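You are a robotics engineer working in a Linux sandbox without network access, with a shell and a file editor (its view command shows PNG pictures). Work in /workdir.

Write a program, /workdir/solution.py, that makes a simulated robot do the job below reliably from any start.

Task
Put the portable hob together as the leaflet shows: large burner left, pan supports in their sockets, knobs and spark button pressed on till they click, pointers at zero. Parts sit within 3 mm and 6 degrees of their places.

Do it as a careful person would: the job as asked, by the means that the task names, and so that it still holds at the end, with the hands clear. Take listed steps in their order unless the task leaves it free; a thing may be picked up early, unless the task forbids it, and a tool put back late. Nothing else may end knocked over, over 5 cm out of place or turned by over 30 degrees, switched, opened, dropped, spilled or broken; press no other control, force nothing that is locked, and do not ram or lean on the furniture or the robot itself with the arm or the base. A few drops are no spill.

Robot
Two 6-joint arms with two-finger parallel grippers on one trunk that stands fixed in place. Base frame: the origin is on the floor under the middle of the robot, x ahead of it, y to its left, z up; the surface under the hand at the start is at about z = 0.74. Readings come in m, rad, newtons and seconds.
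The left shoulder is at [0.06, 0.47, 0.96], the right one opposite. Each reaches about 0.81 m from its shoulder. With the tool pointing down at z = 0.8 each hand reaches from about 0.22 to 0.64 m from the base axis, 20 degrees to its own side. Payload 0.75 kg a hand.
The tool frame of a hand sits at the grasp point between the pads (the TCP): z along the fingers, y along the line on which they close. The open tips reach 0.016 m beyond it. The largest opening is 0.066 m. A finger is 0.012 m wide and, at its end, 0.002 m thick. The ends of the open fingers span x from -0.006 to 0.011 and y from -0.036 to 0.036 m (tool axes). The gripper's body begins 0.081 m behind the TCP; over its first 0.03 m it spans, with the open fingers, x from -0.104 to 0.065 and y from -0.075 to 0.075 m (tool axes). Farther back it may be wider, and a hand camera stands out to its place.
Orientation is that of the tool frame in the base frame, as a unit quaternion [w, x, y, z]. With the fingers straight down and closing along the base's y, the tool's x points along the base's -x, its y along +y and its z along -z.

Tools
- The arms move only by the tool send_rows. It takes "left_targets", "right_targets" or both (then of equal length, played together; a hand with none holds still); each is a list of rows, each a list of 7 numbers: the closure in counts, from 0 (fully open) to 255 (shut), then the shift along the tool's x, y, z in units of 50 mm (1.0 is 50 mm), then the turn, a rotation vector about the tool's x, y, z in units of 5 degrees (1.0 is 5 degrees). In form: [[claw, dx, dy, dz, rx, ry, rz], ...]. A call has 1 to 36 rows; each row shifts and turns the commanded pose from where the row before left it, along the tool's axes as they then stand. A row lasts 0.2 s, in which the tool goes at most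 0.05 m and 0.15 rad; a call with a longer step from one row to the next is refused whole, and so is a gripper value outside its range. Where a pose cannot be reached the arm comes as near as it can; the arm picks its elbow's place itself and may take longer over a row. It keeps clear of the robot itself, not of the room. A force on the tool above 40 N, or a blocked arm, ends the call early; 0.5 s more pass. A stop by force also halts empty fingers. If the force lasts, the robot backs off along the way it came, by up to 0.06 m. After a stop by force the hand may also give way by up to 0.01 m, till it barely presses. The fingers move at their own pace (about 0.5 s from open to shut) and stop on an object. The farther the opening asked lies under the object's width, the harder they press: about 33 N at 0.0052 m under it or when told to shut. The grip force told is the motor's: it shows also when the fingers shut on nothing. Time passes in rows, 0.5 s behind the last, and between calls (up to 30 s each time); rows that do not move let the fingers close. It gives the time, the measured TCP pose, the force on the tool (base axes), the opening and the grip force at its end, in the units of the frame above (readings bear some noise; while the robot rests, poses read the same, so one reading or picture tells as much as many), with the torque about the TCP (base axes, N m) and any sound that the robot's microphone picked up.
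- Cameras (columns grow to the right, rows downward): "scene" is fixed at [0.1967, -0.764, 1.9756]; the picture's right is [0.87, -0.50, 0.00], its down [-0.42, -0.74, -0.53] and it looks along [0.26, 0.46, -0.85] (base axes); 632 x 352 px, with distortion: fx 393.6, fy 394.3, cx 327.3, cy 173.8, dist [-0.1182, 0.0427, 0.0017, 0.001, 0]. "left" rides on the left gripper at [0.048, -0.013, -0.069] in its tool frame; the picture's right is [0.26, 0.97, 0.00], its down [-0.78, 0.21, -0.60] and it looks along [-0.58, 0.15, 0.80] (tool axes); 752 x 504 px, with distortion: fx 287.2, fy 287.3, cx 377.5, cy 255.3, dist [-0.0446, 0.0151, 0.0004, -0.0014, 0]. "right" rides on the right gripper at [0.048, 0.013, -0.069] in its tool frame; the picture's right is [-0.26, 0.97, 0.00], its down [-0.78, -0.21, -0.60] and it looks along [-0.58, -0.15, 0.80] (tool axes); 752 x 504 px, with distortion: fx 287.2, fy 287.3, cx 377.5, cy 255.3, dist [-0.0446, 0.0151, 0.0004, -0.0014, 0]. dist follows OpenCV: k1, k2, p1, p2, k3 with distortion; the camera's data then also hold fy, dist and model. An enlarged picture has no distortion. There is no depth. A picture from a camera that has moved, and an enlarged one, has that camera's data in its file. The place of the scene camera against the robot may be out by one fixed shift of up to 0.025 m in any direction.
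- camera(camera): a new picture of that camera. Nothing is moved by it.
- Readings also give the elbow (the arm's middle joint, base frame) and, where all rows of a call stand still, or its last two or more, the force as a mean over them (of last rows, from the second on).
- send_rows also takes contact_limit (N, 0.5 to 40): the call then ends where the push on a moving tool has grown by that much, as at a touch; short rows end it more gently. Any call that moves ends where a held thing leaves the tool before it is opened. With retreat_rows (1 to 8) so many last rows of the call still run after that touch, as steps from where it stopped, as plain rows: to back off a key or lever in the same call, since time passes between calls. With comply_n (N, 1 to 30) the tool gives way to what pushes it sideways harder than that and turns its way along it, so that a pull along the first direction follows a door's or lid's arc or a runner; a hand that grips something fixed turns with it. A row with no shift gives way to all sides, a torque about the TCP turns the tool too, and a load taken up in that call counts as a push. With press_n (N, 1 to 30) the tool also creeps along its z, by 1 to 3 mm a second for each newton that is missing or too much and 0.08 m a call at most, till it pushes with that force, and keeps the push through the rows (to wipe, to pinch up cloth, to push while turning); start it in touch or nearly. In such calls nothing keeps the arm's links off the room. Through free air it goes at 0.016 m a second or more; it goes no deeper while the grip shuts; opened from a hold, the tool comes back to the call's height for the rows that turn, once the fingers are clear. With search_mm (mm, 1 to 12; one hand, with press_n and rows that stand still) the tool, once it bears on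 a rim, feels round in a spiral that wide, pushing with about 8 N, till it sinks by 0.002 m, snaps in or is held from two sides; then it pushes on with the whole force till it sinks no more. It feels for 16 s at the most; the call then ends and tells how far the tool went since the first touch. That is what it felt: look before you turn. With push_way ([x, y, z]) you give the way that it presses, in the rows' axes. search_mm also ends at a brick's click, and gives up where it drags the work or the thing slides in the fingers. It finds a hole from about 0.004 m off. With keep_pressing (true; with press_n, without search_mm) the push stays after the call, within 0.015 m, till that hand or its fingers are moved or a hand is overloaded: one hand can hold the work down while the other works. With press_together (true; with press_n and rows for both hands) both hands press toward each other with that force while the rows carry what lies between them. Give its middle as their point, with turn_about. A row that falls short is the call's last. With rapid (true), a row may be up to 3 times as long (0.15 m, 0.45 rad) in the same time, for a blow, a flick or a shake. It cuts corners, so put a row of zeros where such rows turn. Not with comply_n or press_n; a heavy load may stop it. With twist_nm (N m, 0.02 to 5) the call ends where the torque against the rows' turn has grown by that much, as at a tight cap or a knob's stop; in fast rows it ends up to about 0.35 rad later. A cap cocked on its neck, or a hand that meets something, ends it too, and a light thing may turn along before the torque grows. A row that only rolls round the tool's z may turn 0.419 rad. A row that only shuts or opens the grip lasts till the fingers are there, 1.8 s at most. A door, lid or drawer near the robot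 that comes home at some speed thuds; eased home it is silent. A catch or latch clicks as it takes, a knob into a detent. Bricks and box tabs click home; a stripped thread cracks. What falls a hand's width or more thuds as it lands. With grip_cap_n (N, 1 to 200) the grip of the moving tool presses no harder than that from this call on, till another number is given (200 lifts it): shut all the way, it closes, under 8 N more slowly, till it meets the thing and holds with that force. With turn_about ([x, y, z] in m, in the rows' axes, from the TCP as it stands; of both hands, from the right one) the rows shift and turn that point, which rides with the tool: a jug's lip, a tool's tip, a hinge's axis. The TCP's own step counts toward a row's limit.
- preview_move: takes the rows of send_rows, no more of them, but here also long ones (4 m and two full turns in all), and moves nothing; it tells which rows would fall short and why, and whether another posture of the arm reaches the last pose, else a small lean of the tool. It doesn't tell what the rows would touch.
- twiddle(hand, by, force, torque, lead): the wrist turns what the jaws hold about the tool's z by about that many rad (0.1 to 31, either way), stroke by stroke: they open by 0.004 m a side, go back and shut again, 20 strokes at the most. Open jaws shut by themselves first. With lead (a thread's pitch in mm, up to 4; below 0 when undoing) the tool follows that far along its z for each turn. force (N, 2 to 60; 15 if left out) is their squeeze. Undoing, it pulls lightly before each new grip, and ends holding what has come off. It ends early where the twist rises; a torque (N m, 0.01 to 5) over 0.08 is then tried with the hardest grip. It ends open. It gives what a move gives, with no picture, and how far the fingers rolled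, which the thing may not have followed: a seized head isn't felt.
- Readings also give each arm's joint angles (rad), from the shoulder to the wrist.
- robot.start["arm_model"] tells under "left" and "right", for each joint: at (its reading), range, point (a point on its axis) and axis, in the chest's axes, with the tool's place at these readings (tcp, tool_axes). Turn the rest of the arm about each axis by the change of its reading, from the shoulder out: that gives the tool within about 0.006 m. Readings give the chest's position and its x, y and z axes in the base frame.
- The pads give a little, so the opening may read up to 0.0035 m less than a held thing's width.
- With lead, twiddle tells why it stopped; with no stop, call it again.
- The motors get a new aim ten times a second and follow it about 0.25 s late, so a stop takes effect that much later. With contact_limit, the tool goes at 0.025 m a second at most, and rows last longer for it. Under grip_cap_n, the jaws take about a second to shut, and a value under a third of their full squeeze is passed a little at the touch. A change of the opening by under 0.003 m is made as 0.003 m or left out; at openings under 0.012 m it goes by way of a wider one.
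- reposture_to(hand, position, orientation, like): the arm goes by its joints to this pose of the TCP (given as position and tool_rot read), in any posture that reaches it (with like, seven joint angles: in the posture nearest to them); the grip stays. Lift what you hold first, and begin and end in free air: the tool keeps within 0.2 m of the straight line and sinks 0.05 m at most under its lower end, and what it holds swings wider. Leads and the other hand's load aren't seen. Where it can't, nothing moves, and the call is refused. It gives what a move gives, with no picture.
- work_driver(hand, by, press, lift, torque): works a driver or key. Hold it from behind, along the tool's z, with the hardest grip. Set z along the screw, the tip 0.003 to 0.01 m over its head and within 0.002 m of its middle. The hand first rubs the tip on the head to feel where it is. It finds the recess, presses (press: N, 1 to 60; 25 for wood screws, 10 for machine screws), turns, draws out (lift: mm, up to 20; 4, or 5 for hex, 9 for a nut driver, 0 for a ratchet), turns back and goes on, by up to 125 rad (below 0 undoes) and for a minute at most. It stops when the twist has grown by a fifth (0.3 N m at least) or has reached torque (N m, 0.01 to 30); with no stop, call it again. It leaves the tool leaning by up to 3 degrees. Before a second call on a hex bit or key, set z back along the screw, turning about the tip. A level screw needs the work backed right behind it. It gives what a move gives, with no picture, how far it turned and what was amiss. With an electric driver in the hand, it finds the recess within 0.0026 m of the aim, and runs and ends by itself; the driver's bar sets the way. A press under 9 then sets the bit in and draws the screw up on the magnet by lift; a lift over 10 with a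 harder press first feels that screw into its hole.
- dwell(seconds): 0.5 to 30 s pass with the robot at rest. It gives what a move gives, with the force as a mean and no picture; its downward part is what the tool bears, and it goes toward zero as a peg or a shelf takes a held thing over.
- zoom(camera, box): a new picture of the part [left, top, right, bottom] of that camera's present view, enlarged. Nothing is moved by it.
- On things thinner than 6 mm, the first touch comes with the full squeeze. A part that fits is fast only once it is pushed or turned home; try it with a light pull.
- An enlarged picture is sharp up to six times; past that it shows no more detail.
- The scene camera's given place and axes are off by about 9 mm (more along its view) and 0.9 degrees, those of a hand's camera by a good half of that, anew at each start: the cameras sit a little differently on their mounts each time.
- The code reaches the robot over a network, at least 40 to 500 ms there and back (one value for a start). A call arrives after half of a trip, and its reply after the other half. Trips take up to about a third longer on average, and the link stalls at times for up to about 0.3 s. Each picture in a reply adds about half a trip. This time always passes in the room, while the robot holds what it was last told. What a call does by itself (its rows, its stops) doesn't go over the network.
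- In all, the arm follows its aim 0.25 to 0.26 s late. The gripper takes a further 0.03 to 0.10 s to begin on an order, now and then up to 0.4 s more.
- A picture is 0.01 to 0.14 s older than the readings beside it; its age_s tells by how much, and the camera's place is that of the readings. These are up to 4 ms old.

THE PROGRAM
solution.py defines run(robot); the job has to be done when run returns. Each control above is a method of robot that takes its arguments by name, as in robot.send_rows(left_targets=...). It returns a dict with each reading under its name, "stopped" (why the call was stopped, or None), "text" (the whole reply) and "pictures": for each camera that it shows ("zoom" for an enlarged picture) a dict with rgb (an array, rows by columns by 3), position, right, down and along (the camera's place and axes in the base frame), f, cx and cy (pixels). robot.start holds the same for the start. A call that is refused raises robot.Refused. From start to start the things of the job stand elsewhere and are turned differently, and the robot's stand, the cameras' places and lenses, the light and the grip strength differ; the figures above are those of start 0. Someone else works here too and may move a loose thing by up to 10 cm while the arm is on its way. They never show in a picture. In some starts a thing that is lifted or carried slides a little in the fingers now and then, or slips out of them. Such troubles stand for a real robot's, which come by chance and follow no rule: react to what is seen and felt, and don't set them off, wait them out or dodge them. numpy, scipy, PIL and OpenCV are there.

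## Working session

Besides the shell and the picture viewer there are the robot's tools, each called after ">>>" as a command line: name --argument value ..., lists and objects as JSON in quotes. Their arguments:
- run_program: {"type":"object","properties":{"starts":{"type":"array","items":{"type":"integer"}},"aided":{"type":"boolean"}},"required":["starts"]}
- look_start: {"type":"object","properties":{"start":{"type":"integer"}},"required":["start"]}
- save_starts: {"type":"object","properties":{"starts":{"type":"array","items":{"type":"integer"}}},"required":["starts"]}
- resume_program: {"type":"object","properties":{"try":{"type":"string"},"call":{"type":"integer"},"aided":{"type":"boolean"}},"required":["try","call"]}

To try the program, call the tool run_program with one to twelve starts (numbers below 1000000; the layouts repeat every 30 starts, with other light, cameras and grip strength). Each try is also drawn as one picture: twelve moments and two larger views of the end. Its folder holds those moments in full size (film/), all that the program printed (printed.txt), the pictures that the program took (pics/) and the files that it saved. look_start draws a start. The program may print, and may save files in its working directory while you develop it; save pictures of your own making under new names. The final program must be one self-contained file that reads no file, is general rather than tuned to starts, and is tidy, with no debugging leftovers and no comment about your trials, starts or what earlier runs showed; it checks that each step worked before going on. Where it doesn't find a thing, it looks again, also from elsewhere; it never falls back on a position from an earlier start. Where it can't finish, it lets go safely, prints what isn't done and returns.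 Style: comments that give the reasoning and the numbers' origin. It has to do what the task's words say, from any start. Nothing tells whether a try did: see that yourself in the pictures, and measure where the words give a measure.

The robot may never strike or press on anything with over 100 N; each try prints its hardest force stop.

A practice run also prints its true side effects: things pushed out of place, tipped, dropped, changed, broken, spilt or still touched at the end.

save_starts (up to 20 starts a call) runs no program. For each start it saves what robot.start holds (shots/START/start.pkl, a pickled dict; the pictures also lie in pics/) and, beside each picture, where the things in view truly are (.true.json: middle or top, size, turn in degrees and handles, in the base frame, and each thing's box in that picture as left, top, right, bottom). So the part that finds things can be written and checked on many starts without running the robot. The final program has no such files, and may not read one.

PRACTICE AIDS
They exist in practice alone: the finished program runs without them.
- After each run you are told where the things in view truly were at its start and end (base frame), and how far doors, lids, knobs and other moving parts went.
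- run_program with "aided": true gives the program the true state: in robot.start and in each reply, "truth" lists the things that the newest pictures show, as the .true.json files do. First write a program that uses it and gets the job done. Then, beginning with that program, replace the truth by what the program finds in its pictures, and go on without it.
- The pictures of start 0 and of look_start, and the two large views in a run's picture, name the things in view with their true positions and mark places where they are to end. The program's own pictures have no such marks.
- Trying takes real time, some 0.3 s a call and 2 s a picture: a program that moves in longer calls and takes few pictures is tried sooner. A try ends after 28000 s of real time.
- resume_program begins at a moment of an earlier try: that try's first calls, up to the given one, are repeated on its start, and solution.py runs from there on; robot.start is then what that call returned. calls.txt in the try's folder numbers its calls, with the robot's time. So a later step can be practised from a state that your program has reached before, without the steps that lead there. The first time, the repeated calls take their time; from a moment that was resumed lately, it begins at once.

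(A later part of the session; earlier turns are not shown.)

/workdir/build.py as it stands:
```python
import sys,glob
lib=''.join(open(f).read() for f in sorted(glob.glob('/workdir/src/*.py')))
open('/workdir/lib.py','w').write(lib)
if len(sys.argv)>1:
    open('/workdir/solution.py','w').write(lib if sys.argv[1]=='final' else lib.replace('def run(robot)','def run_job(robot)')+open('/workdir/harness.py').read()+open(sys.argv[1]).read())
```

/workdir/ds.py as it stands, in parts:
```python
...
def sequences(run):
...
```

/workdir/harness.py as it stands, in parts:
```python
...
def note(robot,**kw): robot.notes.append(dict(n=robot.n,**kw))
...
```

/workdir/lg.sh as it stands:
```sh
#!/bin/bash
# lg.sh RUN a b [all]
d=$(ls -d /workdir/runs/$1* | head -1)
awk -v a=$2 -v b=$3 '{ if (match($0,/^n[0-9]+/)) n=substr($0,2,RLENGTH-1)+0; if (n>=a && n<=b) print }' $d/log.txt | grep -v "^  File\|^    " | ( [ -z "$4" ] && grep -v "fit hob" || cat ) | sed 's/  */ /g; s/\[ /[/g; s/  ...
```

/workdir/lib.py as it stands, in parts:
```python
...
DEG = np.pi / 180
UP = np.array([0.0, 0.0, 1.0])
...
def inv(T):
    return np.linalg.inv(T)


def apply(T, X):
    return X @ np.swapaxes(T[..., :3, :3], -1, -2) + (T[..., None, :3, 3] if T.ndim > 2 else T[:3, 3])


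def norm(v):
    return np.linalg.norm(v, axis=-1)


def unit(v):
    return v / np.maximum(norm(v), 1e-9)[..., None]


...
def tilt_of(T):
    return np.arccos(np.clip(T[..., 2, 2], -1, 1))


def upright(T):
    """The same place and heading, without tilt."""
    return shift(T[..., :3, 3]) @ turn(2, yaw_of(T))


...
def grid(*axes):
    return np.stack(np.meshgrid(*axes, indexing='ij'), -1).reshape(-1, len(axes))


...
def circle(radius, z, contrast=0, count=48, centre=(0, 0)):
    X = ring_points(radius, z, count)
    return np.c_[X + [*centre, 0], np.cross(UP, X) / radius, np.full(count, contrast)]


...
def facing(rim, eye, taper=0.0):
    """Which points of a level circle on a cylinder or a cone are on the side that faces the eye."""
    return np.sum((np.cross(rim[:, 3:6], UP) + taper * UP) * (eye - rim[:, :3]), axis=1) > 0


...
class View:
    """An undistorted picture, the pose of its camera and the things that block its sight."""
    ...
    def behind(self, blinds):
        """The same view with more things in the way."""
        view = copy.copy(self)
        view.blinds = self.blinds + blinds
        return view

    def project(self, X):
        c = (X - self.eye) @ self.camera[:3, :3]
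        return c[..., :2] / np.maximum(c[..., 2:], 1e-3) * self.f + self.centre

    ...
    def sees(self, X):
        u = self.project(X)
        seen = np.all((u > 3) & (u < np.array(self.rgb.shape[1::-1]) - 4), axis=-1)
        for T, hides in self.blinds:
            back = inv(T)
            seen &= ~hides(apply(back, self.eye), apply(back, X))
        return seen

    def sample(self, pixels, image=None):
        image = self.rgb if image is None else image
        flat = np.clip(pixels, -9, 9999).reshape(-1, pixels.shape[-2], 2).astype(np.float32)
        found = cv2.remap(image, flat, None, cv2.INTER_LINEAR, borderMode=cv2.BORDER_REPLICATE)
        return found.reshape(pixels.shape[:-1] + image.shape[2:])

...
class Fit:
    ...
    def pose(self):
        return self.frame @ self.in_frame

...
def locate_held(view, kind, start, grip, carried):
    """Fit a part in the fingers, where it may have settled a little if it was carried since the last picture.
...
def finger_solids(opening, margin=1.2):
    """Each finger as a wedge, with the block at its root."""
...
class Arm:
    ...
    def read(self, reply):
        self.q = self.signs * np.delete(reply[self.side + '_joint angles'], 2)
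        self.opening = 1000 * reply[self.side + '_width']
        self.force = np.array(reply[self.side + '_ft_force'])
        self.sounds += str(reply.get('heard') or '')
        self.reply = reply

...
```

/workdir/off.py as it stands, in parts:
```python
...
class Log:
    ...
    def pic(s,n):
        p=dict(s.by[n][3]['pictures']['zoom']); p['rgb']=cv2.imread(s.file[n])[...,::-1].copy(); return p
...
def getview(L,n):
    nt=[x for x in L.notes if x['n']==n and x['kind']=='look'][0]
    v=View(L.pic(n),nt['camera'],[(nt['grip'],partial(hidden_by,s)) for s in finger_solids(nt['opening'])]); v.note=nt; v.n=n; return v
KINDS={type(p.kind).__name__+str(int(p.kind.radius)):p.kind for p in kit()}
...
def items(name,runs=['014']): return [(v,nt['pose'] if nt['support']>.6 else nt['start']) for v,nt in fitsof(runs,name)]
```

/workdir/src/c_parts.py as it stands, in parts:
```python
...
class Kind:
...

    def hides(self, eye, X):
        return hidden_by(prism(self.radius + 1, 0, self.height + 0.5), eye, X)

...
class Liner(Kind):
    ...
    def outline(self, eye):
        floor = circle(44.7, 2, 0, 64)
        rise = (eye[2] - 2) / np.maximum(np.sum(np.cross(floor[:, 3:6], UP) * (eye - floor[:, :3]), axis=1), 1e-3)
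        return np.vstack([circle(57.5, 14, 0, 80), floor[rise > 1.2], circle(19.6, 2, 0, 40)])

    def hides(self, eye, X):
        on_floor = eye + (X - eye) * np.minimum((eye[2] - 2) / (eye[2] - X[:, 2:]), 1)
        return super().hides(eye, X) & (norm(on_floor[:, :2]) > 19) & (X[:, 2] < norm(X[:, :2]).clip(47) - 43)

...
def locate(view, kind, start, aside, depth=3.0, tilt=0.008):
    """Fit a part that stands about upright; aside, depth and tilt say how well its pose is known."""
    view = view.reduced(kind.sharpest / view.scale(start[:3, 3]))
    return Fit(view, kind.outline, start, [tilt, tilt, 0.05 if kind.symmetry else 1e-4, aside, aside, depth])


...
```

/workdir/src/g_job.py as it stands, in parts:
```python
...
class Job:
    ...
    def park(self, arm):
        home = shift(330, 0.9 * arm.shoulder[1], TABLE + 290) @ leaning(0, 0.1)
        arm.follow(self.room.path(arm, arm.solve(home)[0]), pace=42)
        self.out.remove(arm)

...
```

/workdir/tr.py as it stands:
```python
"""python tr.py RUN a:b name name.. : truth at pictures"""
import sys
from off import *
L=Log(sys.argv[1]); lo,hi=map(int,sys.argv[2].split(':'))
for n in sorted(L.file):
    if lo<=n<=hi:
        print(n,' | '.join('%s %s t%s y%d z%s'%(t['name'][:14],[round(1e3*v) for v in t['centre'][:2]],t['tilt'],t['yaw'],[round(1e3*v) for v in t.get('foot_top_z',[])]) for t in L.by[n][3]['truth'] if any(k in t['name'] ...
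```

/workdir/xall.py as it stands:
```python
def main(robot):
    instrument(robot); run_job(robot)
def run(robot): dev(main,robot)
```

View /workdir/v/m.png

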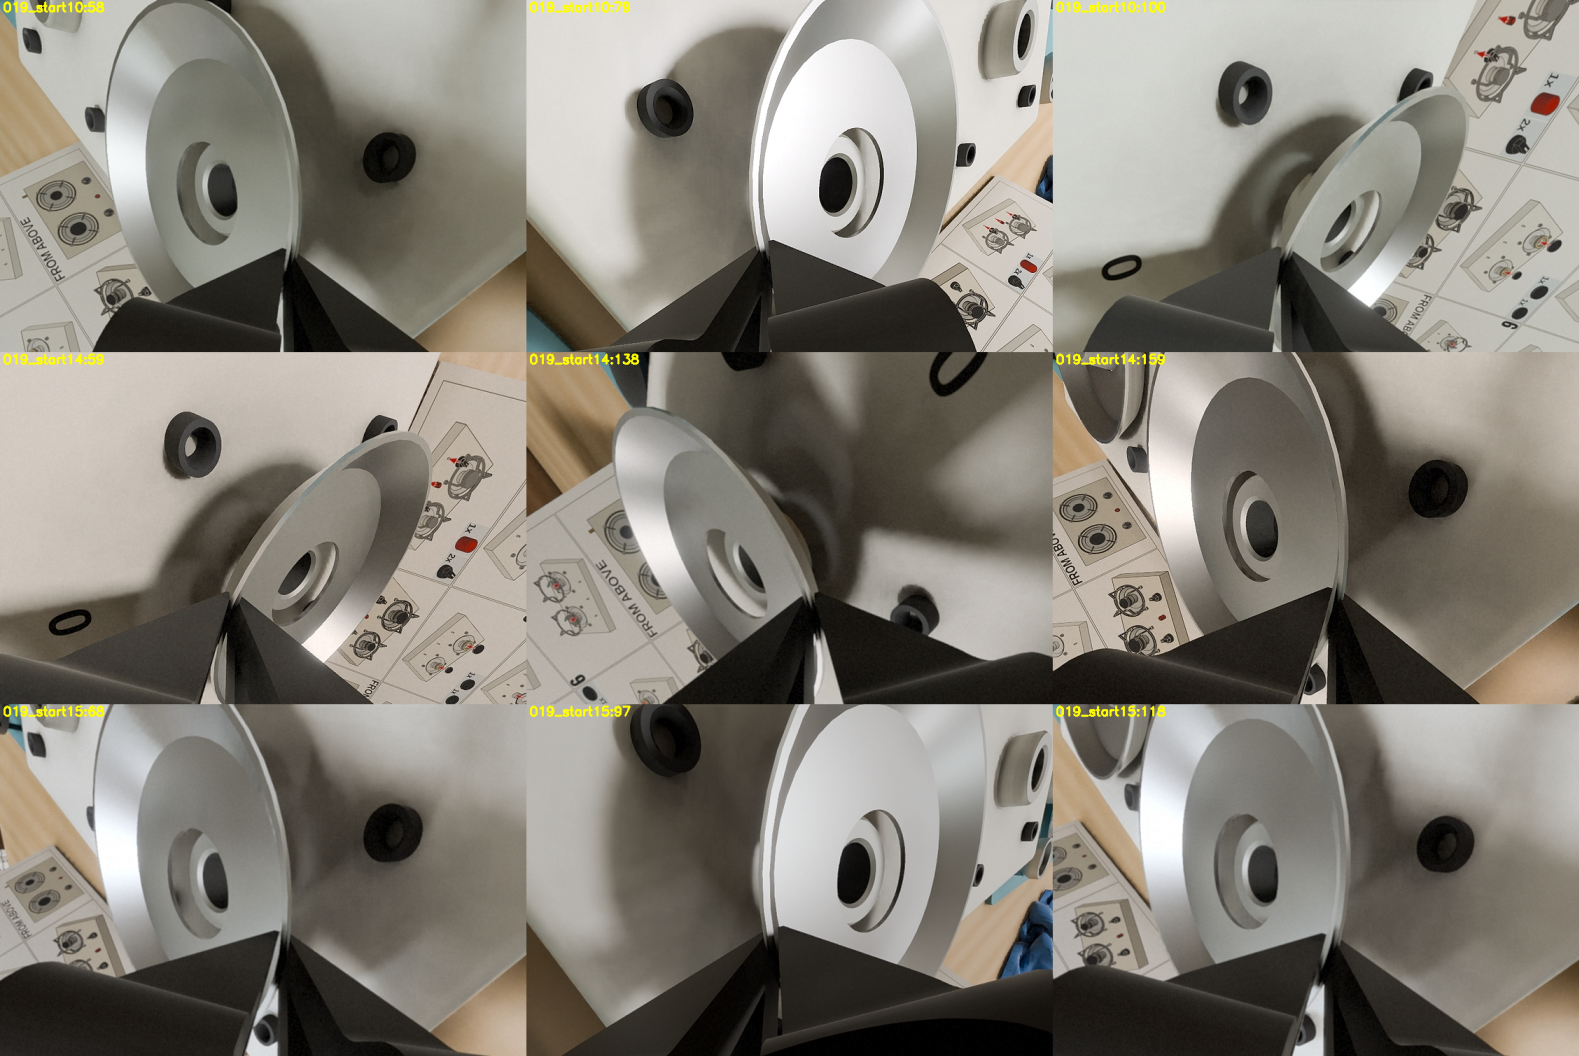

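```bash
cd /workdir && cat > t.py <<'E'
from ds import *
import pickle
k=KINDS['Liner57']; data=[]
for run in('016','017','019'):
    HB=pickle.load(open('/tmp/hob%s.pkl'%run,'rb'))
    for s in sequences(run):
        if s['kind']!='Liner57' or (s['tag'].endswith('016_start1') and s['steps'][0]['n']>400): continue
        steps=[]
        for st in s['steps']:
            if st['phase']=='held' and 'true' in st and (s['tag'],st['n']) in HB:
                v=getview(s['L'],st['n']); steps.append(dict(st,H=HB[s['tag'],st['n']][0],pic={**s['L'].pic(st['n'])},camera=v.camera,opening=v.note['opening']))
        if steps: data.append(dict(tag=s['tag'],goal=s['goal'],steps=steps))
pickle.dump(data,open('/tmp/liner.pkl','wb')); print(len(data),sum(len(d['steps']) for d in data))
E
python t.py; cat > t2.py <<'E'
from ds import *
import pickle
k=KINDS['Liner57']; data=pickle.load(open('/tmp/liner.pkl','rb'))
def view(st): return View(st['pic'],st['camera'],[(st['grip'],partial(hidden_by,s)) for s in finger_solids(st['opening'])])
# profile of edge strength round the rim / hole in the liner's own frame
import matplotlib; matplotlib.use('Agg'); import matplotlib.pyplot as plt
fig,ax=plt.subplots(2,3,figsize=(15,8)); acc={}
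for d in data:
    st=d['steps'][1] if len(d['steps'])>1 else None
    if st is None or st['support']<.75: continue
    v=view(st); T=st['pose']; eye=apply(inv(T),v.eye)
    a=np.arange(90)*2*np.pi/90; out=np.c_[np.cos(a),np.sin(a),0*a]; e=unit(eye[:2])
    for name,(r0,z0),mode,sel in [('rim far r',(57.5,14),'r',out[:,:2]@e<-.3),('rim near r',(57.5,14),'r',out[:,:2]@e>.5),('floor r',(44.7,2),'r',out[:,:2]@e<-.2),('hole far z',(19.6,2),'z',out[:,:2]@e<-.5),('hole near r',(19.6,2),'r',out[:,:2]@e>.5),('rim near z',(57.5,14),'z',out[:,:2]@e>.7)]:
        t=np.arange(-5,5.01,.1); o=out[sel]; X=o[:,None]*(r0+(t*(mode=='r'))[:,None])+UP*(z0+t*(mode=='z'))[:,None]
        ok=v.sees(apply(T,X[:,50]))
        if ok.sum()<4: continue
        p=v.sample(v.project(apply(T,X[ok].reshape(-1,3))).reshape(ok.sum(),-1,2)).mean(-1); g=np.abs(ndimage.gaussian_filter1d(p,1,axis=1,order=1)); g=g/(g+1.5)
        acc.setdefault(name,[]).append(g.mean(0))
for a,(n,g) in zip(ax.ravel(),acc.items()): a.plot(t,np.array(g).T,lw=.3); a.plot(t,np.mean(g,0),'k',lw=2); a.set_title(n); a.grid()
plt.savefig('v/m.png',dpi=90)
E
python t2.py
```

```text
62 477Traceback (most recent call last):
  File "/workdir/t2.py", line 6, in <module>
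    import matplotlib; matplotlib.use('Agg'); import matplotlib.pyplot as plt
    ^^^^^^^^^^^^^^^^^
ModuleNotFoundError: No module named 'matplotlib'
```

```bash
cd /workdir && python - <<'E'
import re
s=open('t2.py').read()
s=s.replace("import matplotlib; matplotlib.use('Agg'); import matplotlib.pyplot as plt\n","").replace("fig,ax=plt.subplots(2,3,figsize=(15,8)); ","")
s=s[:s.index('for a,(n,g)')]+"""
print('%-12s'%'',' '.join('%4.1f'%x for x in t[10:-10:3]))
for n,g in acc.items(): print('%-12s'%n,' '.join('%4d'%(100*x) for x in np.mean(g,0)[10:-10:3]),len(g))
"""
open('t2.py','w').write(s)
E
python t2.py
```

```text
             -4.0 -3.7 -3.4 -3.1 -2.8 -2.5 -2.2 -1.9 -1.6 -1.3 -1.0 -0.7 -0.4 -0.1  0.2  0.5  0.8  1.1  1.4  1.7  2.0  2.3  2.6  2.9  3.2  3.5  3.8
rim far r      11   13   16   20   29   43   60   73   71   61   47   44   55   62   58   41   32   28   24   22   23   22   22   23   23   22   22 58
rim near r     23   25   27   28   28   28   33   63   60   22   20   19   27   76   79   38   46   68   58   36   30   29   27   25   24   24   25 58
floor r        13   13   14   14   14   15   15   16   19   24   32   48   69   80   74   49   31   22   16   13   12   11   11   11   11   11   11 58
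hole far z     24   24   24   23   26   40   73   80   53   35   29   30   41   71   70   31   19   14   14   14   13   14   13   13   14   14   14 58
hole near r    24   23   22   22   23   22   22   22   23   22   26   37   60   80   69   33   18   14   13   13   13   14   13   13   14   14   14 58
rim near z     20   21   21   22   23   26   36   68   85   54   29   32   53   82   60   28   20   21   21   26   40   47   40   34   30   29   27 58
```

```bash
cd /workdir && cat > t2.py <<'E'
from ds import *
import pickle,sys
from multiprocessing import Pool
cv2.setNumThreads(1)
data=pickle.load(open('/tmp/liner.pkl','rb'))
def view(st): return View(st['pic'],st['camera'],[(st['grip'],partial(hidden_by,s)) for s in finger_solids(st['opening'])])
class L2(Liner):
    mode=''
    def outline(self, eye):
        out=[super().outline(eye)]
        if 'i' in self.mode: out.append(circle(55.7,14,0,80))
        if 's' in self.mode: c=circle(57.5,12.3,0,80); out.append(c[facing(c,eye)])
        if 'h' in self.mode: c=circle(19.6,0,0,40); out.append(c[~facing(c,eye)])
        return np.vstack(out)
def run(a):
    i,mode=a; d=data[i]; k=L2(); k.mode=mode; held=None; out=[]; prev=None
    for j,st in enumerate(d['steps']):
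        G=st['grip']; held=inv(G)@st['start'] if held is None else held
        carried=prev is None or G[2,3]>prev[2,3]+15; prev=G
        f=locate_held(view(st).behind([(st['hob'],hob_hides)]),k,G@held,G,carried)
        if f.support>.3 and f.count>15: held=inv(G)@f.pose
        T=G@held; out.append((*(apply(inv(st['H']),T[:3,3])-st['true']),tilt_of(inv(st['H'])@T)/DEG-st['tilt'],f.support,i,j))
    return out
if __name__=='__main__':
    P=Pool(2)
    for mode in sys.argv[1:]:
        R=P.map(run,[(i,mode) for i in range(len(data))]); e=np.array([r for q in R for r in q])
        m=np.array([np.median(np.array(q)[:,:2],0) for q in R])
        print('%-5s lat'%mode,np.percentile(norm(e[:,:2]),[50,90,97,100]),'z',np.percentile(e[:,2],[0,5,50,95,100]),'tilt',np.percentile(abs(e[:,3]),[50,90,100]),'sup',np.percentile(e[:,4],[0,5,50]),'seq',np.sort(norm(m))[-6:],np.argsort(norm(m))[-4:],'mean',m.mean(0))
E
time python t2.py - i is ish ih
```

```text
Still running in the background as job /tmp/bash_jobs.1000/e007f33bf78e (pid 6755).
```

```bash
cat /tmp/bash_jobs.1000/e007f33bf78e/stdout /tmp/bash_jobs.1000/e007f33bf78e/stderr
```

```text
-     lat [0.65 1.66 4.49 7.48] z [-5.03 -2.84 -0.1   0.41  2.42] tilt [0.4  0.87 2.54] sup [0.18 0.63 0.82] seq [0.99 1.28 1.47 2.21 3.95 5.08] [27 60 47 31] mean [ 0.05 -0.  ]
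i     lat [0.7  1.34 1.78 4.43] z [-5.67 -0.97 -0.05  0.42  2.4 ] tilt [0.4  0.86 3.65] sup [0.13 0.56 0.82] seq [1.28 1.35 1.37 1.52 1.59 2.17] [34 43 27 60] mean [-0.18  0.09]
is    lat [0.62 1.18 1.68 3.98] z [-1.78 -0.61 -0.    0.5   2.37] tilt [0.34 0.72 1.17] sup [0.22 0.76 0.83] seq [0.99 1.02 1.09 1.22 1.5  2.15] [48 43 27 60] mean [-0.14  0.04]
ish   lat [0.62 1.18 1.64 2.9 ] z [-1.78 -0.6  -0.01  0.51  2.36] tilt [0.34 0.72 1.17] sup [0.23 0.76 0.83] seq [1.   1.01 1.07 1.25 1.52 2.11] [48 43 27 60] mean [-0.14  0.05]
ih    lat [0.69 1.28 1.76 4.44] z [-2.45 -0.81 -0.03  0.52  2.38] tilt [0.37 0.81 1.91] sup [0.13 0.59 0.83] seq [1.08 1.09 1.37 1.42 1.57 2.12] [43 34 27 60] mean [-0.15  0.08]

real	10m25.437s
user	19m4.456s
sys	0m13.460s
```

```bash
cd /workdir && python - <<'E'
s=open('src/c_parts.py').read()
old=s[s.index("        floor = circle(44.7, 2, 0, 64)\n"):s.index("    def hides(self, eye, X):\n        on_floor")]
new='''        floor, skirt, bore = circle(44.7, 2, 0, 64), circle(57.5, 12.3, 0, 80), circle(19.6, 0, 0, 40)
        rise = (eye[2] - 2) / np.maximum(np.sum(np.cross(floor[:, 3:6], UP) * (eye - floor[:, :3]), axis=1), 1e-3)
        edges = [circle(57.5, 14, 0, 80), floor[rise > 1.2], circle(19.6, 2, 0, 40)]
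        if norm(eye) < 200:        # from near by the sheet's thickness shows, and one edge could pass for the next
            edges += [circle(55.7, 14, 0, 80), skirt[facing(skirt, eye)], bore[~facing(bore, eye)]]
        return np.vstack(edges)

'''
open('src/c_parts.py','w').write(s.replace(old,new))
E
python build.py; cat > ev5.py <<'E'
"""errors of the poses the runs themselves found"""
from ds import *
import sys,pickle
R={}
for run in sys.argv[1:]:
    HB=pickle.load(open('/tmp/hob%s.pkl'%run,'rb'))
    for s in sequences(run):
        for st in s['steps']:
            if 'true' in st:
                H=HB[s['tag'],st['n']][0] if (s['tag'],st['n']) in HB else st['hob']
                R.setdefault((s['kind'],st['phase']),[]).append((*(apply(inv(H),st['pose'][:3,3])-st['true']),tilt_of(inv(H)@st['pose'])/DEG-st['tilt'],st['support'],s['tag'],st['n']))
for key in sorted(R):
    if key[1]!='held': continue
    r=R[key]; e=np.array([x[:5] for x in r]); w=np.argsort(-norm(e[:,:2]))[:3]
    print('%-9s'%key[0],len(r),'lat',np.percentile(norm(e[:,:2]),[50,90,97,100]).round(1),'z',np.percentile(e[:,2],[0,5,95,100]).round(1),'tilt',np.percentile(abs(e[:,3]),[50,90,100]).round(1),'sup',np.percentile(e[:,4],[0,5,50]),[(r[i][5][2:].replace('_start','/'),r[i][6]) for i in w])
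E
python ev5.py 017 019
cat > t.py <<'E'
from ds import *
from multiprocessing import Pool
cv2.setNumThreads(1)
SEQ=[s for r in('017','019') for s in sequences(r) if s['kind']=='Liner57']
k=KINDS['Liner57']
def run(i):
    s=SEQ[i]; out=[]
    for st in s['steps']:
        if st['phase']!='held' and 'true' in st:
            v=getview(s['L'],st['n']).behind([(st['hob'],hob_hides)]); f=locate(v,k,upright(st['start']),4,3)
            out.append((st['phase']=='pick',norm(v.eye-f.pose[:3,3]),st['support'],f.support,*(f.pose-st['pose'])[:3,3],*(apply(inv(st['hob']),f.pose[:3,3])-st['true']),*(apply(inv(st['hob']),st['pose'][:3,3])-st['true'])))
    return out
e=np.array([r for q in Pool(2).map(run,range(len(SEQ))) for r in q])
for p in(0,1):
    x=e[e[:,0]==p]; print(p,len(x),'dist',np.percentile(x[:,1],[0,50,100]),'old',np.percentile(x[:,2],[0,10,50]),'new',np.percentile(x[:,3],[0,10,50]),'diff',np.percentile(norm(x[:,4:7]),[50,90,100]),'err new',np.percentile(norm(x[:,7:10]),[50,90,100]),'old',np.percentile(norm(x[:,10:13]),[50,90,100]))
E
python t.py
```

```text
Button9   50 lat [0.5 1.1 1.4 3. ] z [-2.1 -1.8  0.5  3. ] tilt [ 0.7  3.2 11.9] sup [0.56 0.69 0.89] [('7/8', 406), ('9/16', 362), ('7/8', 402)]
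Cap22     40 lat [0.6 1.  1.1 1.7] z [-0.3 -0.2  0.7  1.1] tilt [0.4 0.8 0.9] sup [0.78 0.88 0.97] [('9/14', 318), ('9/14', 320), ('9/15', 262)]
Cap29     46 lat [0.5 1.  1.2 1.5] z [-0.3 -0.3  0.4  0.5] tilt [0.4 0.8 3.2] sup [0.61 0.67 0.82] [('7/10', 269), ('7/10', 271), ('9/16', 226)]
Head22    110 lat [0.5 0.9 1.1 1.4] z [-1.1 -0.9 -0.3 -0.2] tilt [0.3 0.7 2.7] sup [0.81 0.87 0.95] [('7/10', 171), ('7/10', 167), ('9/15', 165)]
Head29    55 lat [0.6 1.  1.3 1.3] z [-1.  -0.9 -0.3 -0.1] tilt [0.2 0.7 2.9] sup [0.82 0.84 0.9 ] [('7/8', 206), ('7/10', 211), ('9/16', 165)]
Knob18    143 lat [0.8 1.5 1.9 2.7] z [-1.9 -1.7  0.3  0.7] tilt [0.5 1.9 3.8] sup [0.6  0.69 0.96] [('7/1', 328), ('7/1', 330), ('7/11', 359)]
Liner57   257 lat [0.7 3.9 5.6 7.7] z [-9.4 -3.3  0.4  2.4] tilt [0.5 1.  4.4] sup [0.11 0.6  0.8 ] [('7/10', 123), ('7/10', 111), ('7/10', 109)]
Ring22    44 lat [0.9 1.4 1.5 1.6] z [-0.3 -0.1  1.4  1.6] tilt [0.4 0.7 0.8] sup [0.65 0.69 0.78] [('9/16', 207), ('9/16', 203), ('9/16', 205)]
Ring29    46 lat [0.7 1.2 1.3 1.4] z [-0.9 -0.9  1.4  1.6] tilt [0.4 0.7 2.4] sup [0.53 0.55 0.65] [('7/10', 228), ('7/10', 230), ('7/10', 232)]
Support71 113 lat [0.6 1.  1.3 2.6] z [-2.4 -0.6  0.4  1.6] tilt [0.2 0.5 0.7] sup [0.52 0.56 0.74] [('7/8', 331), ('7/1', 288), ('7/11', 290)]
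0 44 dist [162.79 174.67 191.77] old [0.53 0.6  0.72] new [0.64 0.73 0.79] diff [0.47 1.35 3.73] err new [1.52 2.63 2.98] old [1.71 2.89 3.54]
1 73 dist [146.18 172.11 196.35] old [0.38 0.65 0.86] new [0.52 0.79 0.85] diff [0.1  0.95 3.49] err new [ 2.67  7.22 10.32] old [ 2.61  7.29 10.29]
```

```bash
cd /workdir && ./lg.sh 019_start16 345 372 | cut -c1-170; python tr.py 019_start16 345:372 "spark"; ./lg.sh 019_start16 250 290 | cut -c1-170
```

```text
n345 t787 fit Button9 sup 0.89 n 64 d [-0. 0. -0.] [2. 0. 5.4]
n346 t789 mv l 1 by [1.3 -0.7 -10.5] err [-1.2 0.5 -2.] dq [1 4 2 -3 0 9] F [-5 2 2] w 31.8
n347 t789 fit Button9 sup 1.00 n 72 d [0. -0. 0.] [0.4 -0. 0.2]
n348 t791 mv l 1 by [1.7 -0.5 -16.8] err [1.7 0.1 1.2] dq [1 -6 6 -4 -12 13] F [-2 2 2] w 31.8
n349 t793 opening (0,) 16.1 32.0
n350 t795 mv l 1 by [0. -0. 24.] err [-4.6 2. -2.3] dq [0 -4 18 0 -5 9] F [6 -2 -3] w 16.1
n351 t800 mv l 3 by [3.2 -313.1 68.5] err [-2.5 4. -6.4] dq [2 -22 63 -10 -38 20] F [0 0 2] w 16.1
n352 t800 held Button9 sup 0.95 n 53 d [0. 0. 0.] [-0.5 0.3 -0.4]
n352 t800 held vs seat [-0.1 -0.3 -0.5 1.9 6.2 30.6]
n353 t803 mv l 1 by [3.4 -5.4 -3.7] err [0.8 1.4 -0.9] dq [1 -11 27 3 -22 1] F [-8 10 0] w 16.1
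n354 t803 held Button9 sup 0.95 n 53 d [0. 0. 0.] [0. -0. -0.]
n354 t803 held vs seat [-0.4 -0.2 0.1 1.3 0.6 25.4]
n355 t805 mv l 1 by [-0.4 -1.4 -6.4] err [0.7 -0.2 -0.6] dq [0 -7 20 -1 -23 5] F [-6 9 1] w 16.1
n356 t805 held Button9 sup 0.89 n 50 d [0. 0. 0.] [-0. -0. -0.]
n356 t805 held vs seat [-0.7 0. -0.1 0. -0.5 18.4]
n357 t808 mv l 2 by [-0.4 0.2 -14.4] err [0.4 -1.1 4.9] dq [-1 -12 12 1 -12 0] F [-2 2 8] w 16.1
n358 t808 held Button9 sup 0.89 n 50 d [0. 0. 0.] [0. -0. -0.]
n358 t808 held vs seat [-0.7 0. 0. -0.7 -0.9 8.]
n359 t811 mv l 1 by [-0.2 1.1 -10.] err [0.1 -2. 4.4] dq [-2 -13 18 -2 -22 5] F [-4 4 1] w 16.1
n360 t811 held Button9 sup 0.93 n 52 d [0. -0. 0.] [0.2 0. 0.3]
n360 t811 held vs seat [-1. 0.2 -0.2 -1.2 -2. 2.7]
n361 t814 mv l 1 by [-0.7 2.1 -4.7] err [0.9 -1.3 3.8] dq [-1 -11 15 1 -19 3] F [-3 4 -1] w 16.1
n362 t814 held Button9 sup 0.88 n 49 d [0. -0. 0.] [-0.1 -0. 0.2]
n362 t814 held vs seat [-0.8 -0. -0.2 -1.1 -1.5 0.9]
n363 t816 push 9 [452.75 -105.83 808.73] [2. -2.7 6.1]
n364 t818 push 16 [452.52 -105.9 808.29] [5.1 -6.6 14.]
n365 t820 push 24 [452.96 -105.77 808.96] [12.5 -17.2 23.4]
 call 366 send_rows None ['heard: snap']
n366 t822 push 31 [451.7 -104.32 807.56] [4.1 -3.6 27.6]
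n367 t824 mv l 1 by [0. 0. 0.] err [1.6 0.4 0.5] dq [2 -2 4 0 -7 0] F [7 -8 -5] w 16.1
n368 t826 opening (32.0,) 32.2 0.2
n369 t829 mv l 1 by [0. -0. 33.] err [-1.1 2. 3.8] dq [0 -19 26 1 -9 3] F [9 -12 -2] w 32.2
n370 t829 fit Button9 sup 0.94 n 68 d [-0.1 0.1 0.] [-0.1 -0. -0.4]
n370 t829 fit Button9 sup 1.00 n 72 d [-0.4 0.1 0.] [-0.2 -0.2 -1.]
n370 t829 SEATED? spark button True [0.1 -0.4 0.]
CHECKPOINT 370
n370 t829 SEATED? left knob False [189.9 -57. -42.8]
n370 t829 ROUTE left knob left az -43 lean 15 bot -> az -0 lean 15 bot [-120. 90. 1.2]
n371 t836 mv l 2 by [-49.6 271.3 -47.3] err [-2.1 -0.9 -0.8] dq [-7 -1 4 9 -3 -8] F [0 -1 2] w 25.2
n372 t836 fit Knob18 sup 1.00 n 85 d [-0.1 0.3 0.9] [0.8 0.8 4.7]
345 spark button [453, 210] t0 y178 z[748, 766]
347 spark button [453, 210] t0 y178 z[748, 766]
352 spark button [446, -97] t2 y-134 z[830, 849]
354 spark button [450, -101] t2 y-134 z[825, 843]
356 spark button [450, -103] t2 y-134 z[818, 837]
358 spark button [450, -104] t2 y-134 z[807, 826]
360 spark button [450, -104] t9 y-135 z[801, 823]
362 spark button [450, -103] t9 y-135 z[800, 821]
370 spark button [450, -103] t0 y-135 z[799, 817]
372 spark button [450, -103] t0 y-135 z[799, 817]
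n250 t578 fit Cap22 sup 1.00 n 96 d [0. -0. 0.] [0.4 0.1 -0.6]
n250 t578 fit Cap22 sup 1.00 n 96 d [0.6 -0.5 0.] [0.5 0.1 -0.7]
n250 t578 SEATED? small burner cap True [0.4 -0.6 0.]
CHECKPOINT 250
n250 t578 SEATED? left pan support False [471.2 -49.3 0.3]
n250 t578 ROUTE left pan support right az 45 lean 30 top -> az 45 lean 30 top [0. 90. 0.]
n252 t592 mv r 3 by [12.3 -319.5 -33.2] err [-0.6 0.2 -2.1] dq [-2 4 3 10 -2 -11] F [1 0 2] w 18.5
n253 t592 fit Support71 sup 0.85 n 156 d [-0.1 0.2 -0.1] [-1.1 -0.2 -0.8]
n254 t594 mv r 1 by [-0.1 -1. -16.7] err [-0.4 -0.9 -1.1] dq [-4 3 0 8 2 -11] F [1 -1 2] w 18.5
n255 t594 fit Support71 sup 0.84 n 130 d [-0.1 0.2 0.] [-0.2 -0.3 -0.]
n256 t597 mv r 1 by [0.5 0.5 -17.9] err [-0.3 0.1 -0.] dq [-1 0 1 5 1 -6] F [1 0 1] w 18.5
n257 t599 opening (0,) 4.6 32.0
n258 t601 mv r 1 by [0. 0. 18.5] err [-1.9 0.7 -2.1] dq [0 1 5 1 0 -3] F [8 -2 -5] w 4.6
n259 t607 mv r 3 by [-39.5 470.1 66.] err [-1.6 -0. -5.3] dq [2 7 1 0 3 5] F [0 1 0] w 4.6
n260 t607 held Support71 sup 0.79 n 85 d [0.5 -0.1 -0.1] [0.6 0. -0.1]
n260 t607 held vs seat [0.8 0.7 0.4 -1.3 2.1 26.8]
n261 t610 mv r 1 by [1.4 -0.4 -5.8] err [1.3 -1.9 -0.1] dq [-4 0 0 2 2 0] F [2 1 0] w 4.6
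n262 t610 held Support71 sup 0.78 n 86 d [0.1 -0. 0.] [-0. -0. -0.]
n262 t610 held vs seat [0.2 0.1 -0.1 -0.5 -2.2 21.6]
n263 t613 mv r 1 by [-1.2 1.8 -8.2] err [-1. -0.3 -2.] dq [-1 2 2 6 1 -3] F [1 0 0] w 4.6
n264 t613 held Support71 sup 0.73 n 82 d [0. -0. 0.] [0. -0. -0.]
n264 t613 held vs seat [0.3 0.3 0. -1.5 0.2 10.9]
n265 t616 mv r 2 by [0.8 0.9 -12.6] err [0.3 0.9 4.5] dq [0 -7 0 4 0 -4] F [-4 -6 12] w 4.6
n266 t616 held Support71 sup 0.70 n 81 d [0.2 -0.3 0.] [-0.1 -0.2 -0.]
n266 t616 held vs seat [-0. -0.1 0. 0.9 0.6 4.3]
n267 t620 mv r 1 by [0. 0. 18.2] err [0. 0. -1.] dq [0 3 -4 0 4 0] F [8 7 -4] w 4.6
n268 t622 mv r 1 by [-0.2 -1. 11.1] err [-0.1 0.6 1.7] dq [1 -3 1 -2 -3 -2] F [1 0 -6] w 4.6
n269 t622 held Support71 sup 0.76 n 87 d [0.2 -0.2 0.] [0. 0.2 0.]
n269 t622 held vs seat [0.2 -0. 0.3 0.6 0.5 33.7]
n270 t625 mv r 1 by [-0.2 -0.6 -12.2] err [0.7 -0.5 -0.5] dq [-1 2 -2 0 1 -6] F [1 0 1] w 4.6
n271 t625 held Support71 sup 0.77 n 88 d [0. -0. 0.] [-0. -0. -0.]
n271 t625 held vs seat [-0.1 0.1 0.3 0.1 -0.2 20.8]
n272 t628 mv r 1 by [-0.3 0.1 -7.4] err [-0.2 0.2 -0.2] dq [0 1 -2 1 3 -7] F [0 1 1] w 4.6
n273 t628 held Support71 sup 0.71 n 82 d [-0. -0. 0.] [0. 0. 0.]
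n273 t628 held vs seat [-0.1 0.1 0.3 -0.4 -0.2 12.7]
n274 t632 mv r 2 by [0. 0.4 -14.3] err [0.5 0.1 1.5] dq [-1 -2 1 3 -3 -6] F [0 -1 4] w 4.6
n275 t632 held Support71 sup 0.69 n 79 d [0.2 -0.1 0.1] [-0. -0.1 -0.]
n275 t632 held vs seat [0.2 -0.2 0.2 0.6 0.2 0.1]
n276 t637 opening (18.0,) 18.5 0.1
n277 t639 mv r 1 by [0. 0. 33.] err [1. 0.4 3.] dq [0 -1 -8 -3 7 5] F [7 6 -2] w 18.5
n278 t639 fit Support71 sup 0.74 n 136 d [0.2 0.1 -0.1] [-0.3 -0.5 -1.2]
n278 t639 fit Support71 sup 0.73 n 135 d [0.3 0.1 -0.1] [-0.3 -0.5 -1.2]
n278 t639 SEATED? left pan support True [0.6 -1.2 0.]
CHECKPOINT 278
n278 t639 SEATED? right pan support False [316.8 -48.9 0.3]
n278 t639 ROUTE right pan support right az-135 lean 25 top -> az -45 lean 25 top [0. -90. 0.]
n280 t651 mv r 3 by [-67.2 -407.9 -47.] err [-1.5 0.5 -2.5] dq [1 4 3 2 -1 -3] F [1 0 2] w 18.5
n281 t651 fit Support71 sup 0.79 n 125 d [0.1 0.2 -0.1] [-0.7 0.9 -0.]
n282 t654 mv r 1 by [0.5 -0.5 -15.5] err [-0.6 0.4 -2.8] dq [1 5 3 0 -5 0] F [1 0 2] w 18.5
n283 t654 fit Support71 sup 0.75 n 109 d [0. 0.1 0.1] [0.6 -0.2 -0.1]
n284 t656 mv r 1 by [1.1 -0.1 -16.3] err [-0.2 0.1 0.9] dq [0 -5 4 0 -3 -1] F [1 0 3] w 18.5
n285 t658 opening (0,) 4.6 32.1
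n286 t660 mv r 1 by [0. 0. 18.5] err [-2.7 -0.2 -3.] dq [0 3 7 1 -2 0] F [7 2 -4] w 4.6
n287 t666 mv r 3 by [69.1 290.2 66.3] err [-1.4 1. -5.1] dq [1 8 0 4 -1 0] F [0 1 1] w 4.6
n288 t666 held Support71 sup 0.79 n 75 d [0.4 -0.1 0.] [0.1 -0.1 -0.4]
n288 t666 held vs seat [-0.1 -0.4 0.2 1.8 0. 27.1]
n289 t669 mv r 1 by [1.2 -0.9 -5.8] err [-0.9 1.4 0.] dq [0 -3 4 7 -4 -4] F [1 1 0] w 4.6
n290 t669 held Support71 sup 0.78 n 75 d [0. 0. 0.] [-0. -0.1 0.]
n290 t669 held vs seat [-0.2 -0.4 0.3 1.8 -1.2 21.7]
```

```bash
cd /workdir && ./lg.sh 019_start17 244 266 | cut -c1-200; python tr.py 019_start17 244:266 "small burner cap"; grep -l "left the tool" runs/*/log.txt; grep -h -B2 "  call.*left the tool" runs/*/log.txt | cut -c1-150
```

```text
n244 t502 fit Cap29 sup 0.93 n 89 d [-0. 0. 0.] [-0.1 1.6 -0.6]
n244 t502 fit Cap29 sup 0.94 n 90 d [-0.1 1.2 -0.] [-0.2 1.6 -0.8]
n244 t502 SEATED? large burner cap True [1.6 -0.6 0.]
CHECKPOINT 244
n244 t502 SEATED? small burner cap False [190.5 -88. 0.]
n244 t502 ROUTE small burner cap right az 25 lean 19 top -> az 54 lean 19 top [0. -90. 38.5]
n245 t508 mv r 3 by [92.8 -345.6 -85.4] err [-1.9 -1.6 -2.9] dq [-5 1 8 10 -2 -16] F [-1 0 2] w 58.0
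n246 t508 fit Cap22 sup 0.99 n 95 d [0.1 -0.2 0.] [0.3 -0.6 1.3]
n247 t510 mv r 1 by [2.2 0.9 -13.8] err [-0.3 -0.9 -1.] dq [-3 0 3 9 -3 -15] F [-6 0 3] w 58.0
n248 t510 fit Cap22 sup 0.97 n 93 d [-0. -0.2 0.] [-0.3 -0.2 -0.5]
n249 t512 mv r 1 by [-0.1 0.7 -14.9] err [-0.3 -0.7 -0.5] dq [-1 -2 6 1 -6 -5] F [-4 -1 2] w 58.0
n250 t513 opening (0,) 42.5 30.0
n251 t515 mv r 1 by [0. 0. 17.] err [-1.8 0.8 -1.5] dq [0 -1 7 7 -2 -11] F [10 1 -4] w 42.5
 call 252 send_rows stopped in row 6 (right hand): the held thing left the tool; the commanded pose is now the measured one []
small burner cap: stopped in row 6 (right hand): the held thing left the tool; the commanded pose is now the measured one
n254 t520 opening (58,) 57.9 0.1
n255 t522 mv r 1 by [0. 0. 29.5] err [0.8 0.1 -2.1] dq [0 5 -3 0 -2 0] F [11 2 -1] w 57.9
n256 t524 mv r 1 by [-61.5 -19.3 79.6] err [0.9 -0.6 -2.3] dq [-3 6 -2 5 -1 -8] F [9 1 -1] w 65.9
n257 t524 stock [('small burner cap', [671.0, -368.0, 747.0], 0)]
n257 t524 SEATED? small burner cap False [198.5 -88.9 0.]
n257 t524 ROUTE small burner cap right az 15 lean 22 top -> az 44 lean 22 top [0. -90. 38.5]
n258 t529 mv r 2 by [68.3 8.4 -175.9] err [-2.3 -1.4 -3.3] dq [-2 -1 13 1 -8 -4] F [-3 0 2] w 57.9
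n259 t529 fit Cap22 sup 0.98 n 94 d [0.1 -0.1 0.] [0.4 -0.5 1.7]
n260 t530 mv r 1 by [2.8 0.9 -13.] err [2.4 -0.1 0.6] dq [-1 4 -9 0 0 0] F [-6 -1 1] w 57.9
n261 t530 fit Cap22 sup 0.98 n 94 d [-0. -0.1 -0.] [-0.1 -0. -0.5]
n262 t532 mv r 1 by [-2.5 0. -5.1] err [-0.8 0.6 -0.6] dq [-1 -3 10 9 -10 -11] F [0 0 2] w 57.9
n263 t534 mv r 1 by [0.8 -0.6 -10.9] err [0.3 0.5 1.6] dq [-1 -6 8 7 -9 -11] F [-6 -2 1] w 57.9
n264 t535 opening (0,) 42.5 30.1
n265 t537 mv r 1 by [0. 0. 17.] err [-0.9 -1.1 -1.4] dq [0 0 3 -7 0 1] F [10 1 -4] w 42.4
n266 t540 mv r 2 by [-104.7 172. 102.7] err [-1.9 2.8 -1.8] dq [7 1 4 -4 -5 1] F [8 4 0] w 42.4
244 small burner c [663, -361] t0 y-90 z[748, 761]
246 small burner c [663, -361] t0 y-90 z[748, 761]
248 small burner c [663, -361] t0 y-90 z[748, 761]
257 small burner c [670, -366] t0 y-100 z[748, 761]
259 small burner c [670, -366] t0 y-100 z[748, 761]
261 small burner c [670, -366] t0 y-100 z[748, 761]
runs/015_start1/log.txt
runs/016_start1/log.txt
runs/016_start2/log.txt
runs/017_start8/log.txt
runs/019_start17/log.txt
n83 t236   mv r 1 by [ -0.3  -0.3 -15.9] err [0.9 0.5 0.6] dq [ 0  1 -4  1  2 -4] F [2 0 2] w 66.0
n84 t238  opening (0,) 57.2 32.8
  call 85 send_rows stopped in row 5 (right hand): the held thing left the tool; the commanded pose is now the measured one []
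--
n205 t454  opening (0,) 42.4 32.9
n206 t456   mv r 1 by [ 0.  0. 17.] err [-1.9 -1.  -3. ] dq [0 7 2 0 0 0] F [ 5  3 -4] w 42.4
  call 207 send_rows stopped in row 5 (right hand): the held thing left the tool; the commanded pose is now the measured one []
--
n236 t512  opening (0,) 56.2 33.1
n237 t514   mv r 1 by [ 0.  0. 17.] err [-3.3 -0.1 -3.1] dq [0 4 6 0 0 2] F [ 6  0 -5] w 56.2
  call 238 send_rows stopped in row 5 (right hand): the held thing left the tool; the commanded pose is now the measured one []
--
n56 t185  opening (0,) 2.3 33.2
n57 t188   mv l 1 by [ 0.  0. 28.] err [-1.1 -0.8 -1.3] dq [-2  4 -1  1  2 -5] F [ 7 -1 -4] w 2.3
  call 58 send_rows stopped in row 5 (left hand): the held thing left the tool; the commanded pose is now the measured one []
--
n288 t634  opening (0,) 56.6 32.8
n289 t636   mv r 1 by [ 0.  0. 17.] err [ 0.4  0.5 -3.9] dq [  0  14 -11   2   3   0] F [10  1 -4] w 56.6
  call 290 send_rows stopped in row 6 (right hand): the held thing left the tool; the commanded pose is now the measured one []
--
n254 t625  opening (0,) 56.2 27.4
n255 t627   mv r 1 by [ 0.  0. 17.] err [-4.3 -0.7 -4.8] dq [ 0  7 11  0 -4 -2] F [ 9  1 -4] w 56.2
  call 256 send_rows stopped in row 7 (right hand): the held thing left the tool; the commanded pose is now the measured one ['heard: thud']
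--
n250 t513  opening (0,) 42.5 30.0
n251 t515   mv r 1 by [ 0.  0. 17.] err [-1.8  0.8 -1.5] dq [  0  -1   7   7  -2 -11] F [10  1 -4] w 42.5
  call 252 send_rows stopped in row 6 (right hand): the held thing left the tool; the commanded pose is now the measured one []
```

```bash
cd /workdir && sed -i 's/home = shift(330, 0.9 \* arm.shoulder\[1\], TABLE + 290)/home = shift(300, 1.1 * arm.shoulder[1], TABLE + 290)/' src/g_job.py && grep -n "home = shift" src/g_job.py && python build.py xall.py && timeout 500 python mock.py 3 | tail -8
```

```text
31:        home = shift(300, 1.1 * arm.shoulder[1], TABLE + 290) @ leaning(0, 0.1)
```

```bash
cd /workdir && tail -30 mock.py; ls -t /tmp/*.txt /tmp/mock* 2>/dev/null | head
```

```text
            if h and 'drop' in opts and h[0].pose[2,3]>830 and rng.random()<.01:
                p=h[0]; T=upright(p.pose); on=np.all(np.abs(apply(inv(world.hob),T[:3,3])-HOB_MIDDLE)[:2]<HOB_HALF[:2]); T[2,3]=HOB_TOP if on else BOARD; p.pose=T; del r.hold[side]; a.w=0
                print('MOCK drop',p.name,T[:3,3]); return r.reply('the thing left the tool')
        return r.reply(text=text)
    def reposture_to(r,hand,position,orientation,like):
        a=r.A[hand]; a.cmd=a.forward(a.signs*np.delete(like,2)); r.go(a,0); r.t+=1; return r.reply()
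    def zoom(r,camera,box):
        a=r.A[camera]; f,c,size=a.lens; assert 0<=box[0]<box[2]<=size[0] and 0<=box[1]<box[3]<=size[1],box
        r.cam=a.camera_at(a.q); k=size[0]/(box[2]-box[0]); r.t+=.4; r.pics+=1
        return dict(pictures=dict(zoom=dict(rgb=np.zeros((size[1],size[0],3),np.uint8),f=f*k,cx=(c[0]-box[0])*k,cy=(c[1]-box[1])*k)))
def same(a,b): return type(a).__name__==type(b).__name__ and a.radius==b.radius
del S.Fit.pose
def finit(f,view,model,start,sigma,about=None,search=True):
    span=[2*max(sigma[3:])] if sigma is not None else [0]
    f.view,f.model,f.pose,f.support,f.count,f.information,f.spread=view,model,start,0,0,np.eye(6)*[1e6,1e6,1e6,9,9,9],np.ones(6)*.1
    E=view.camera@inv(r.cam)
    if hasattr(model,'__self__'):
        k=model.__self__; c=[E@p.pose for p in world.parts if same(p.kind,k) and norm((E@p.pose)[:3,3]-start[:3,3])<max(span)+5]
        if not c: return
        n=k.symmetry; y=yaw_of(inv(c[0])@start); f.pose=c[0]@turn(2,y-wrap(y,2*np.pi/n) if n else y)
    elif model.__name__=='hob_outline': f.pose=E@world.hob
    o=f.outline(); f.count=len(o); f.support=1. if f.count>=12 else 0
S.Fit.__init__=finit
S.find_hob=lambda v:(lambda f:f if f.count>120 else None)(S.Fit(v,S.hob_outline,world.hob,None))
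S.spot=lambda v,k,level:[S.Fit(v,k.outline,p.pose,None) for p in world.parts if same(p.kind,k) and abs(p.pose[2,3]-level)<10 and v.sees(apply(p.pose,ring_points(k.radius,k.height,16))).mean()>.8]
for K in (S.Liner,S.Head,S.Ring,S.Cap,S.Support,S.Knob,S.Button): K.plausible=lambda *a:True
S.headings=lambda v,k,T:T
r=Fake(); S.run(r)
ok=[p.name for p in world.parts if not any(same(q.kind,p.kind) and norm((world.hob@p.seat)[:3,3]-q.pose[:3,3])<3 and abs(offset(world.hob@p.seat,q.pose,p.kind)[2])<.1 for q in world.parts)]
print('start',s,'time %.0f calls %d pics %d'%(r.t,r.calls,r.pics),'not seated:',ok)
/tmp/mock:
m_start27
m_start5
m_start8
m_start3
m_start0
m_start2
m_start1
m_start7
m_start4
```

```bash
cd /workdir && ls -la /tmp/mock/m_start3 | head; head -12 mock.py; (time timeout 500 python mock.py 3) 2>&1 | tail -12
```

```text
total 1392
drwxr-xr-x  2 agent agent   4096 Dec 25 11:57 .
drwxr-xr-x 11 agent agent   4096 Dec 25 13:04 ..
-rw-r--r--  1 agent agent  12360 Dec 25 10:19 ck106.pkl
-rw-r--r--  1 agent agent  12416 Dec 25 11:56 ck108.pkl
-rw-r--r--  1 agent agent  12364 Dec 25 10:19 ck128.pkl
-rw-r--r--  1 agent agent  12368 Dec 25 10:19 ck146.pkl
-rw-r--r--  1 agent agent  12416 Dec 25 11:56 ck148.pkl
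-rw-r--r--  1 agent agent  12416 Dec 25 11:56 ck169.pkl
-rw-r--r--  1 agent agent  12416 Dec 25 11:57 ck188.pkl
"""python mock.py START : runs solution.py against a fake robot with stubbed vision"""
import sys,os,pickle,json,numpy as np,types
sys.path.insert(0,'/workdir')
from t import setup
s=int(sys.argv[1]); d=f'/tmp/mock/m_start{s}'; os.makedirs(d,exist_ok=True)
tarms,world=setup(s); start=pickle.load(open(f'/workdir/shots/{s}/start.pkl','rb'))
os.chdir(d); S=types.ModuleType('S'); exec(compile(open('/workdir/solution.py').read(),'solution.py','exec'),S.__dict__)
from lib import *
import inspect,textwrap
exec(textwrap.dedent(inspect.getsource(Arm.inverse)).replace('a + b - 6','a + b - .5').replace('def inverse','def inverse2')); Arm.inverse=inverse2
rng=np.random.default_rng(s); opts=sys.argv[2:]
class Fake:

real	8m20.023s
user	0m6.437s
sys	0m0.374s
```

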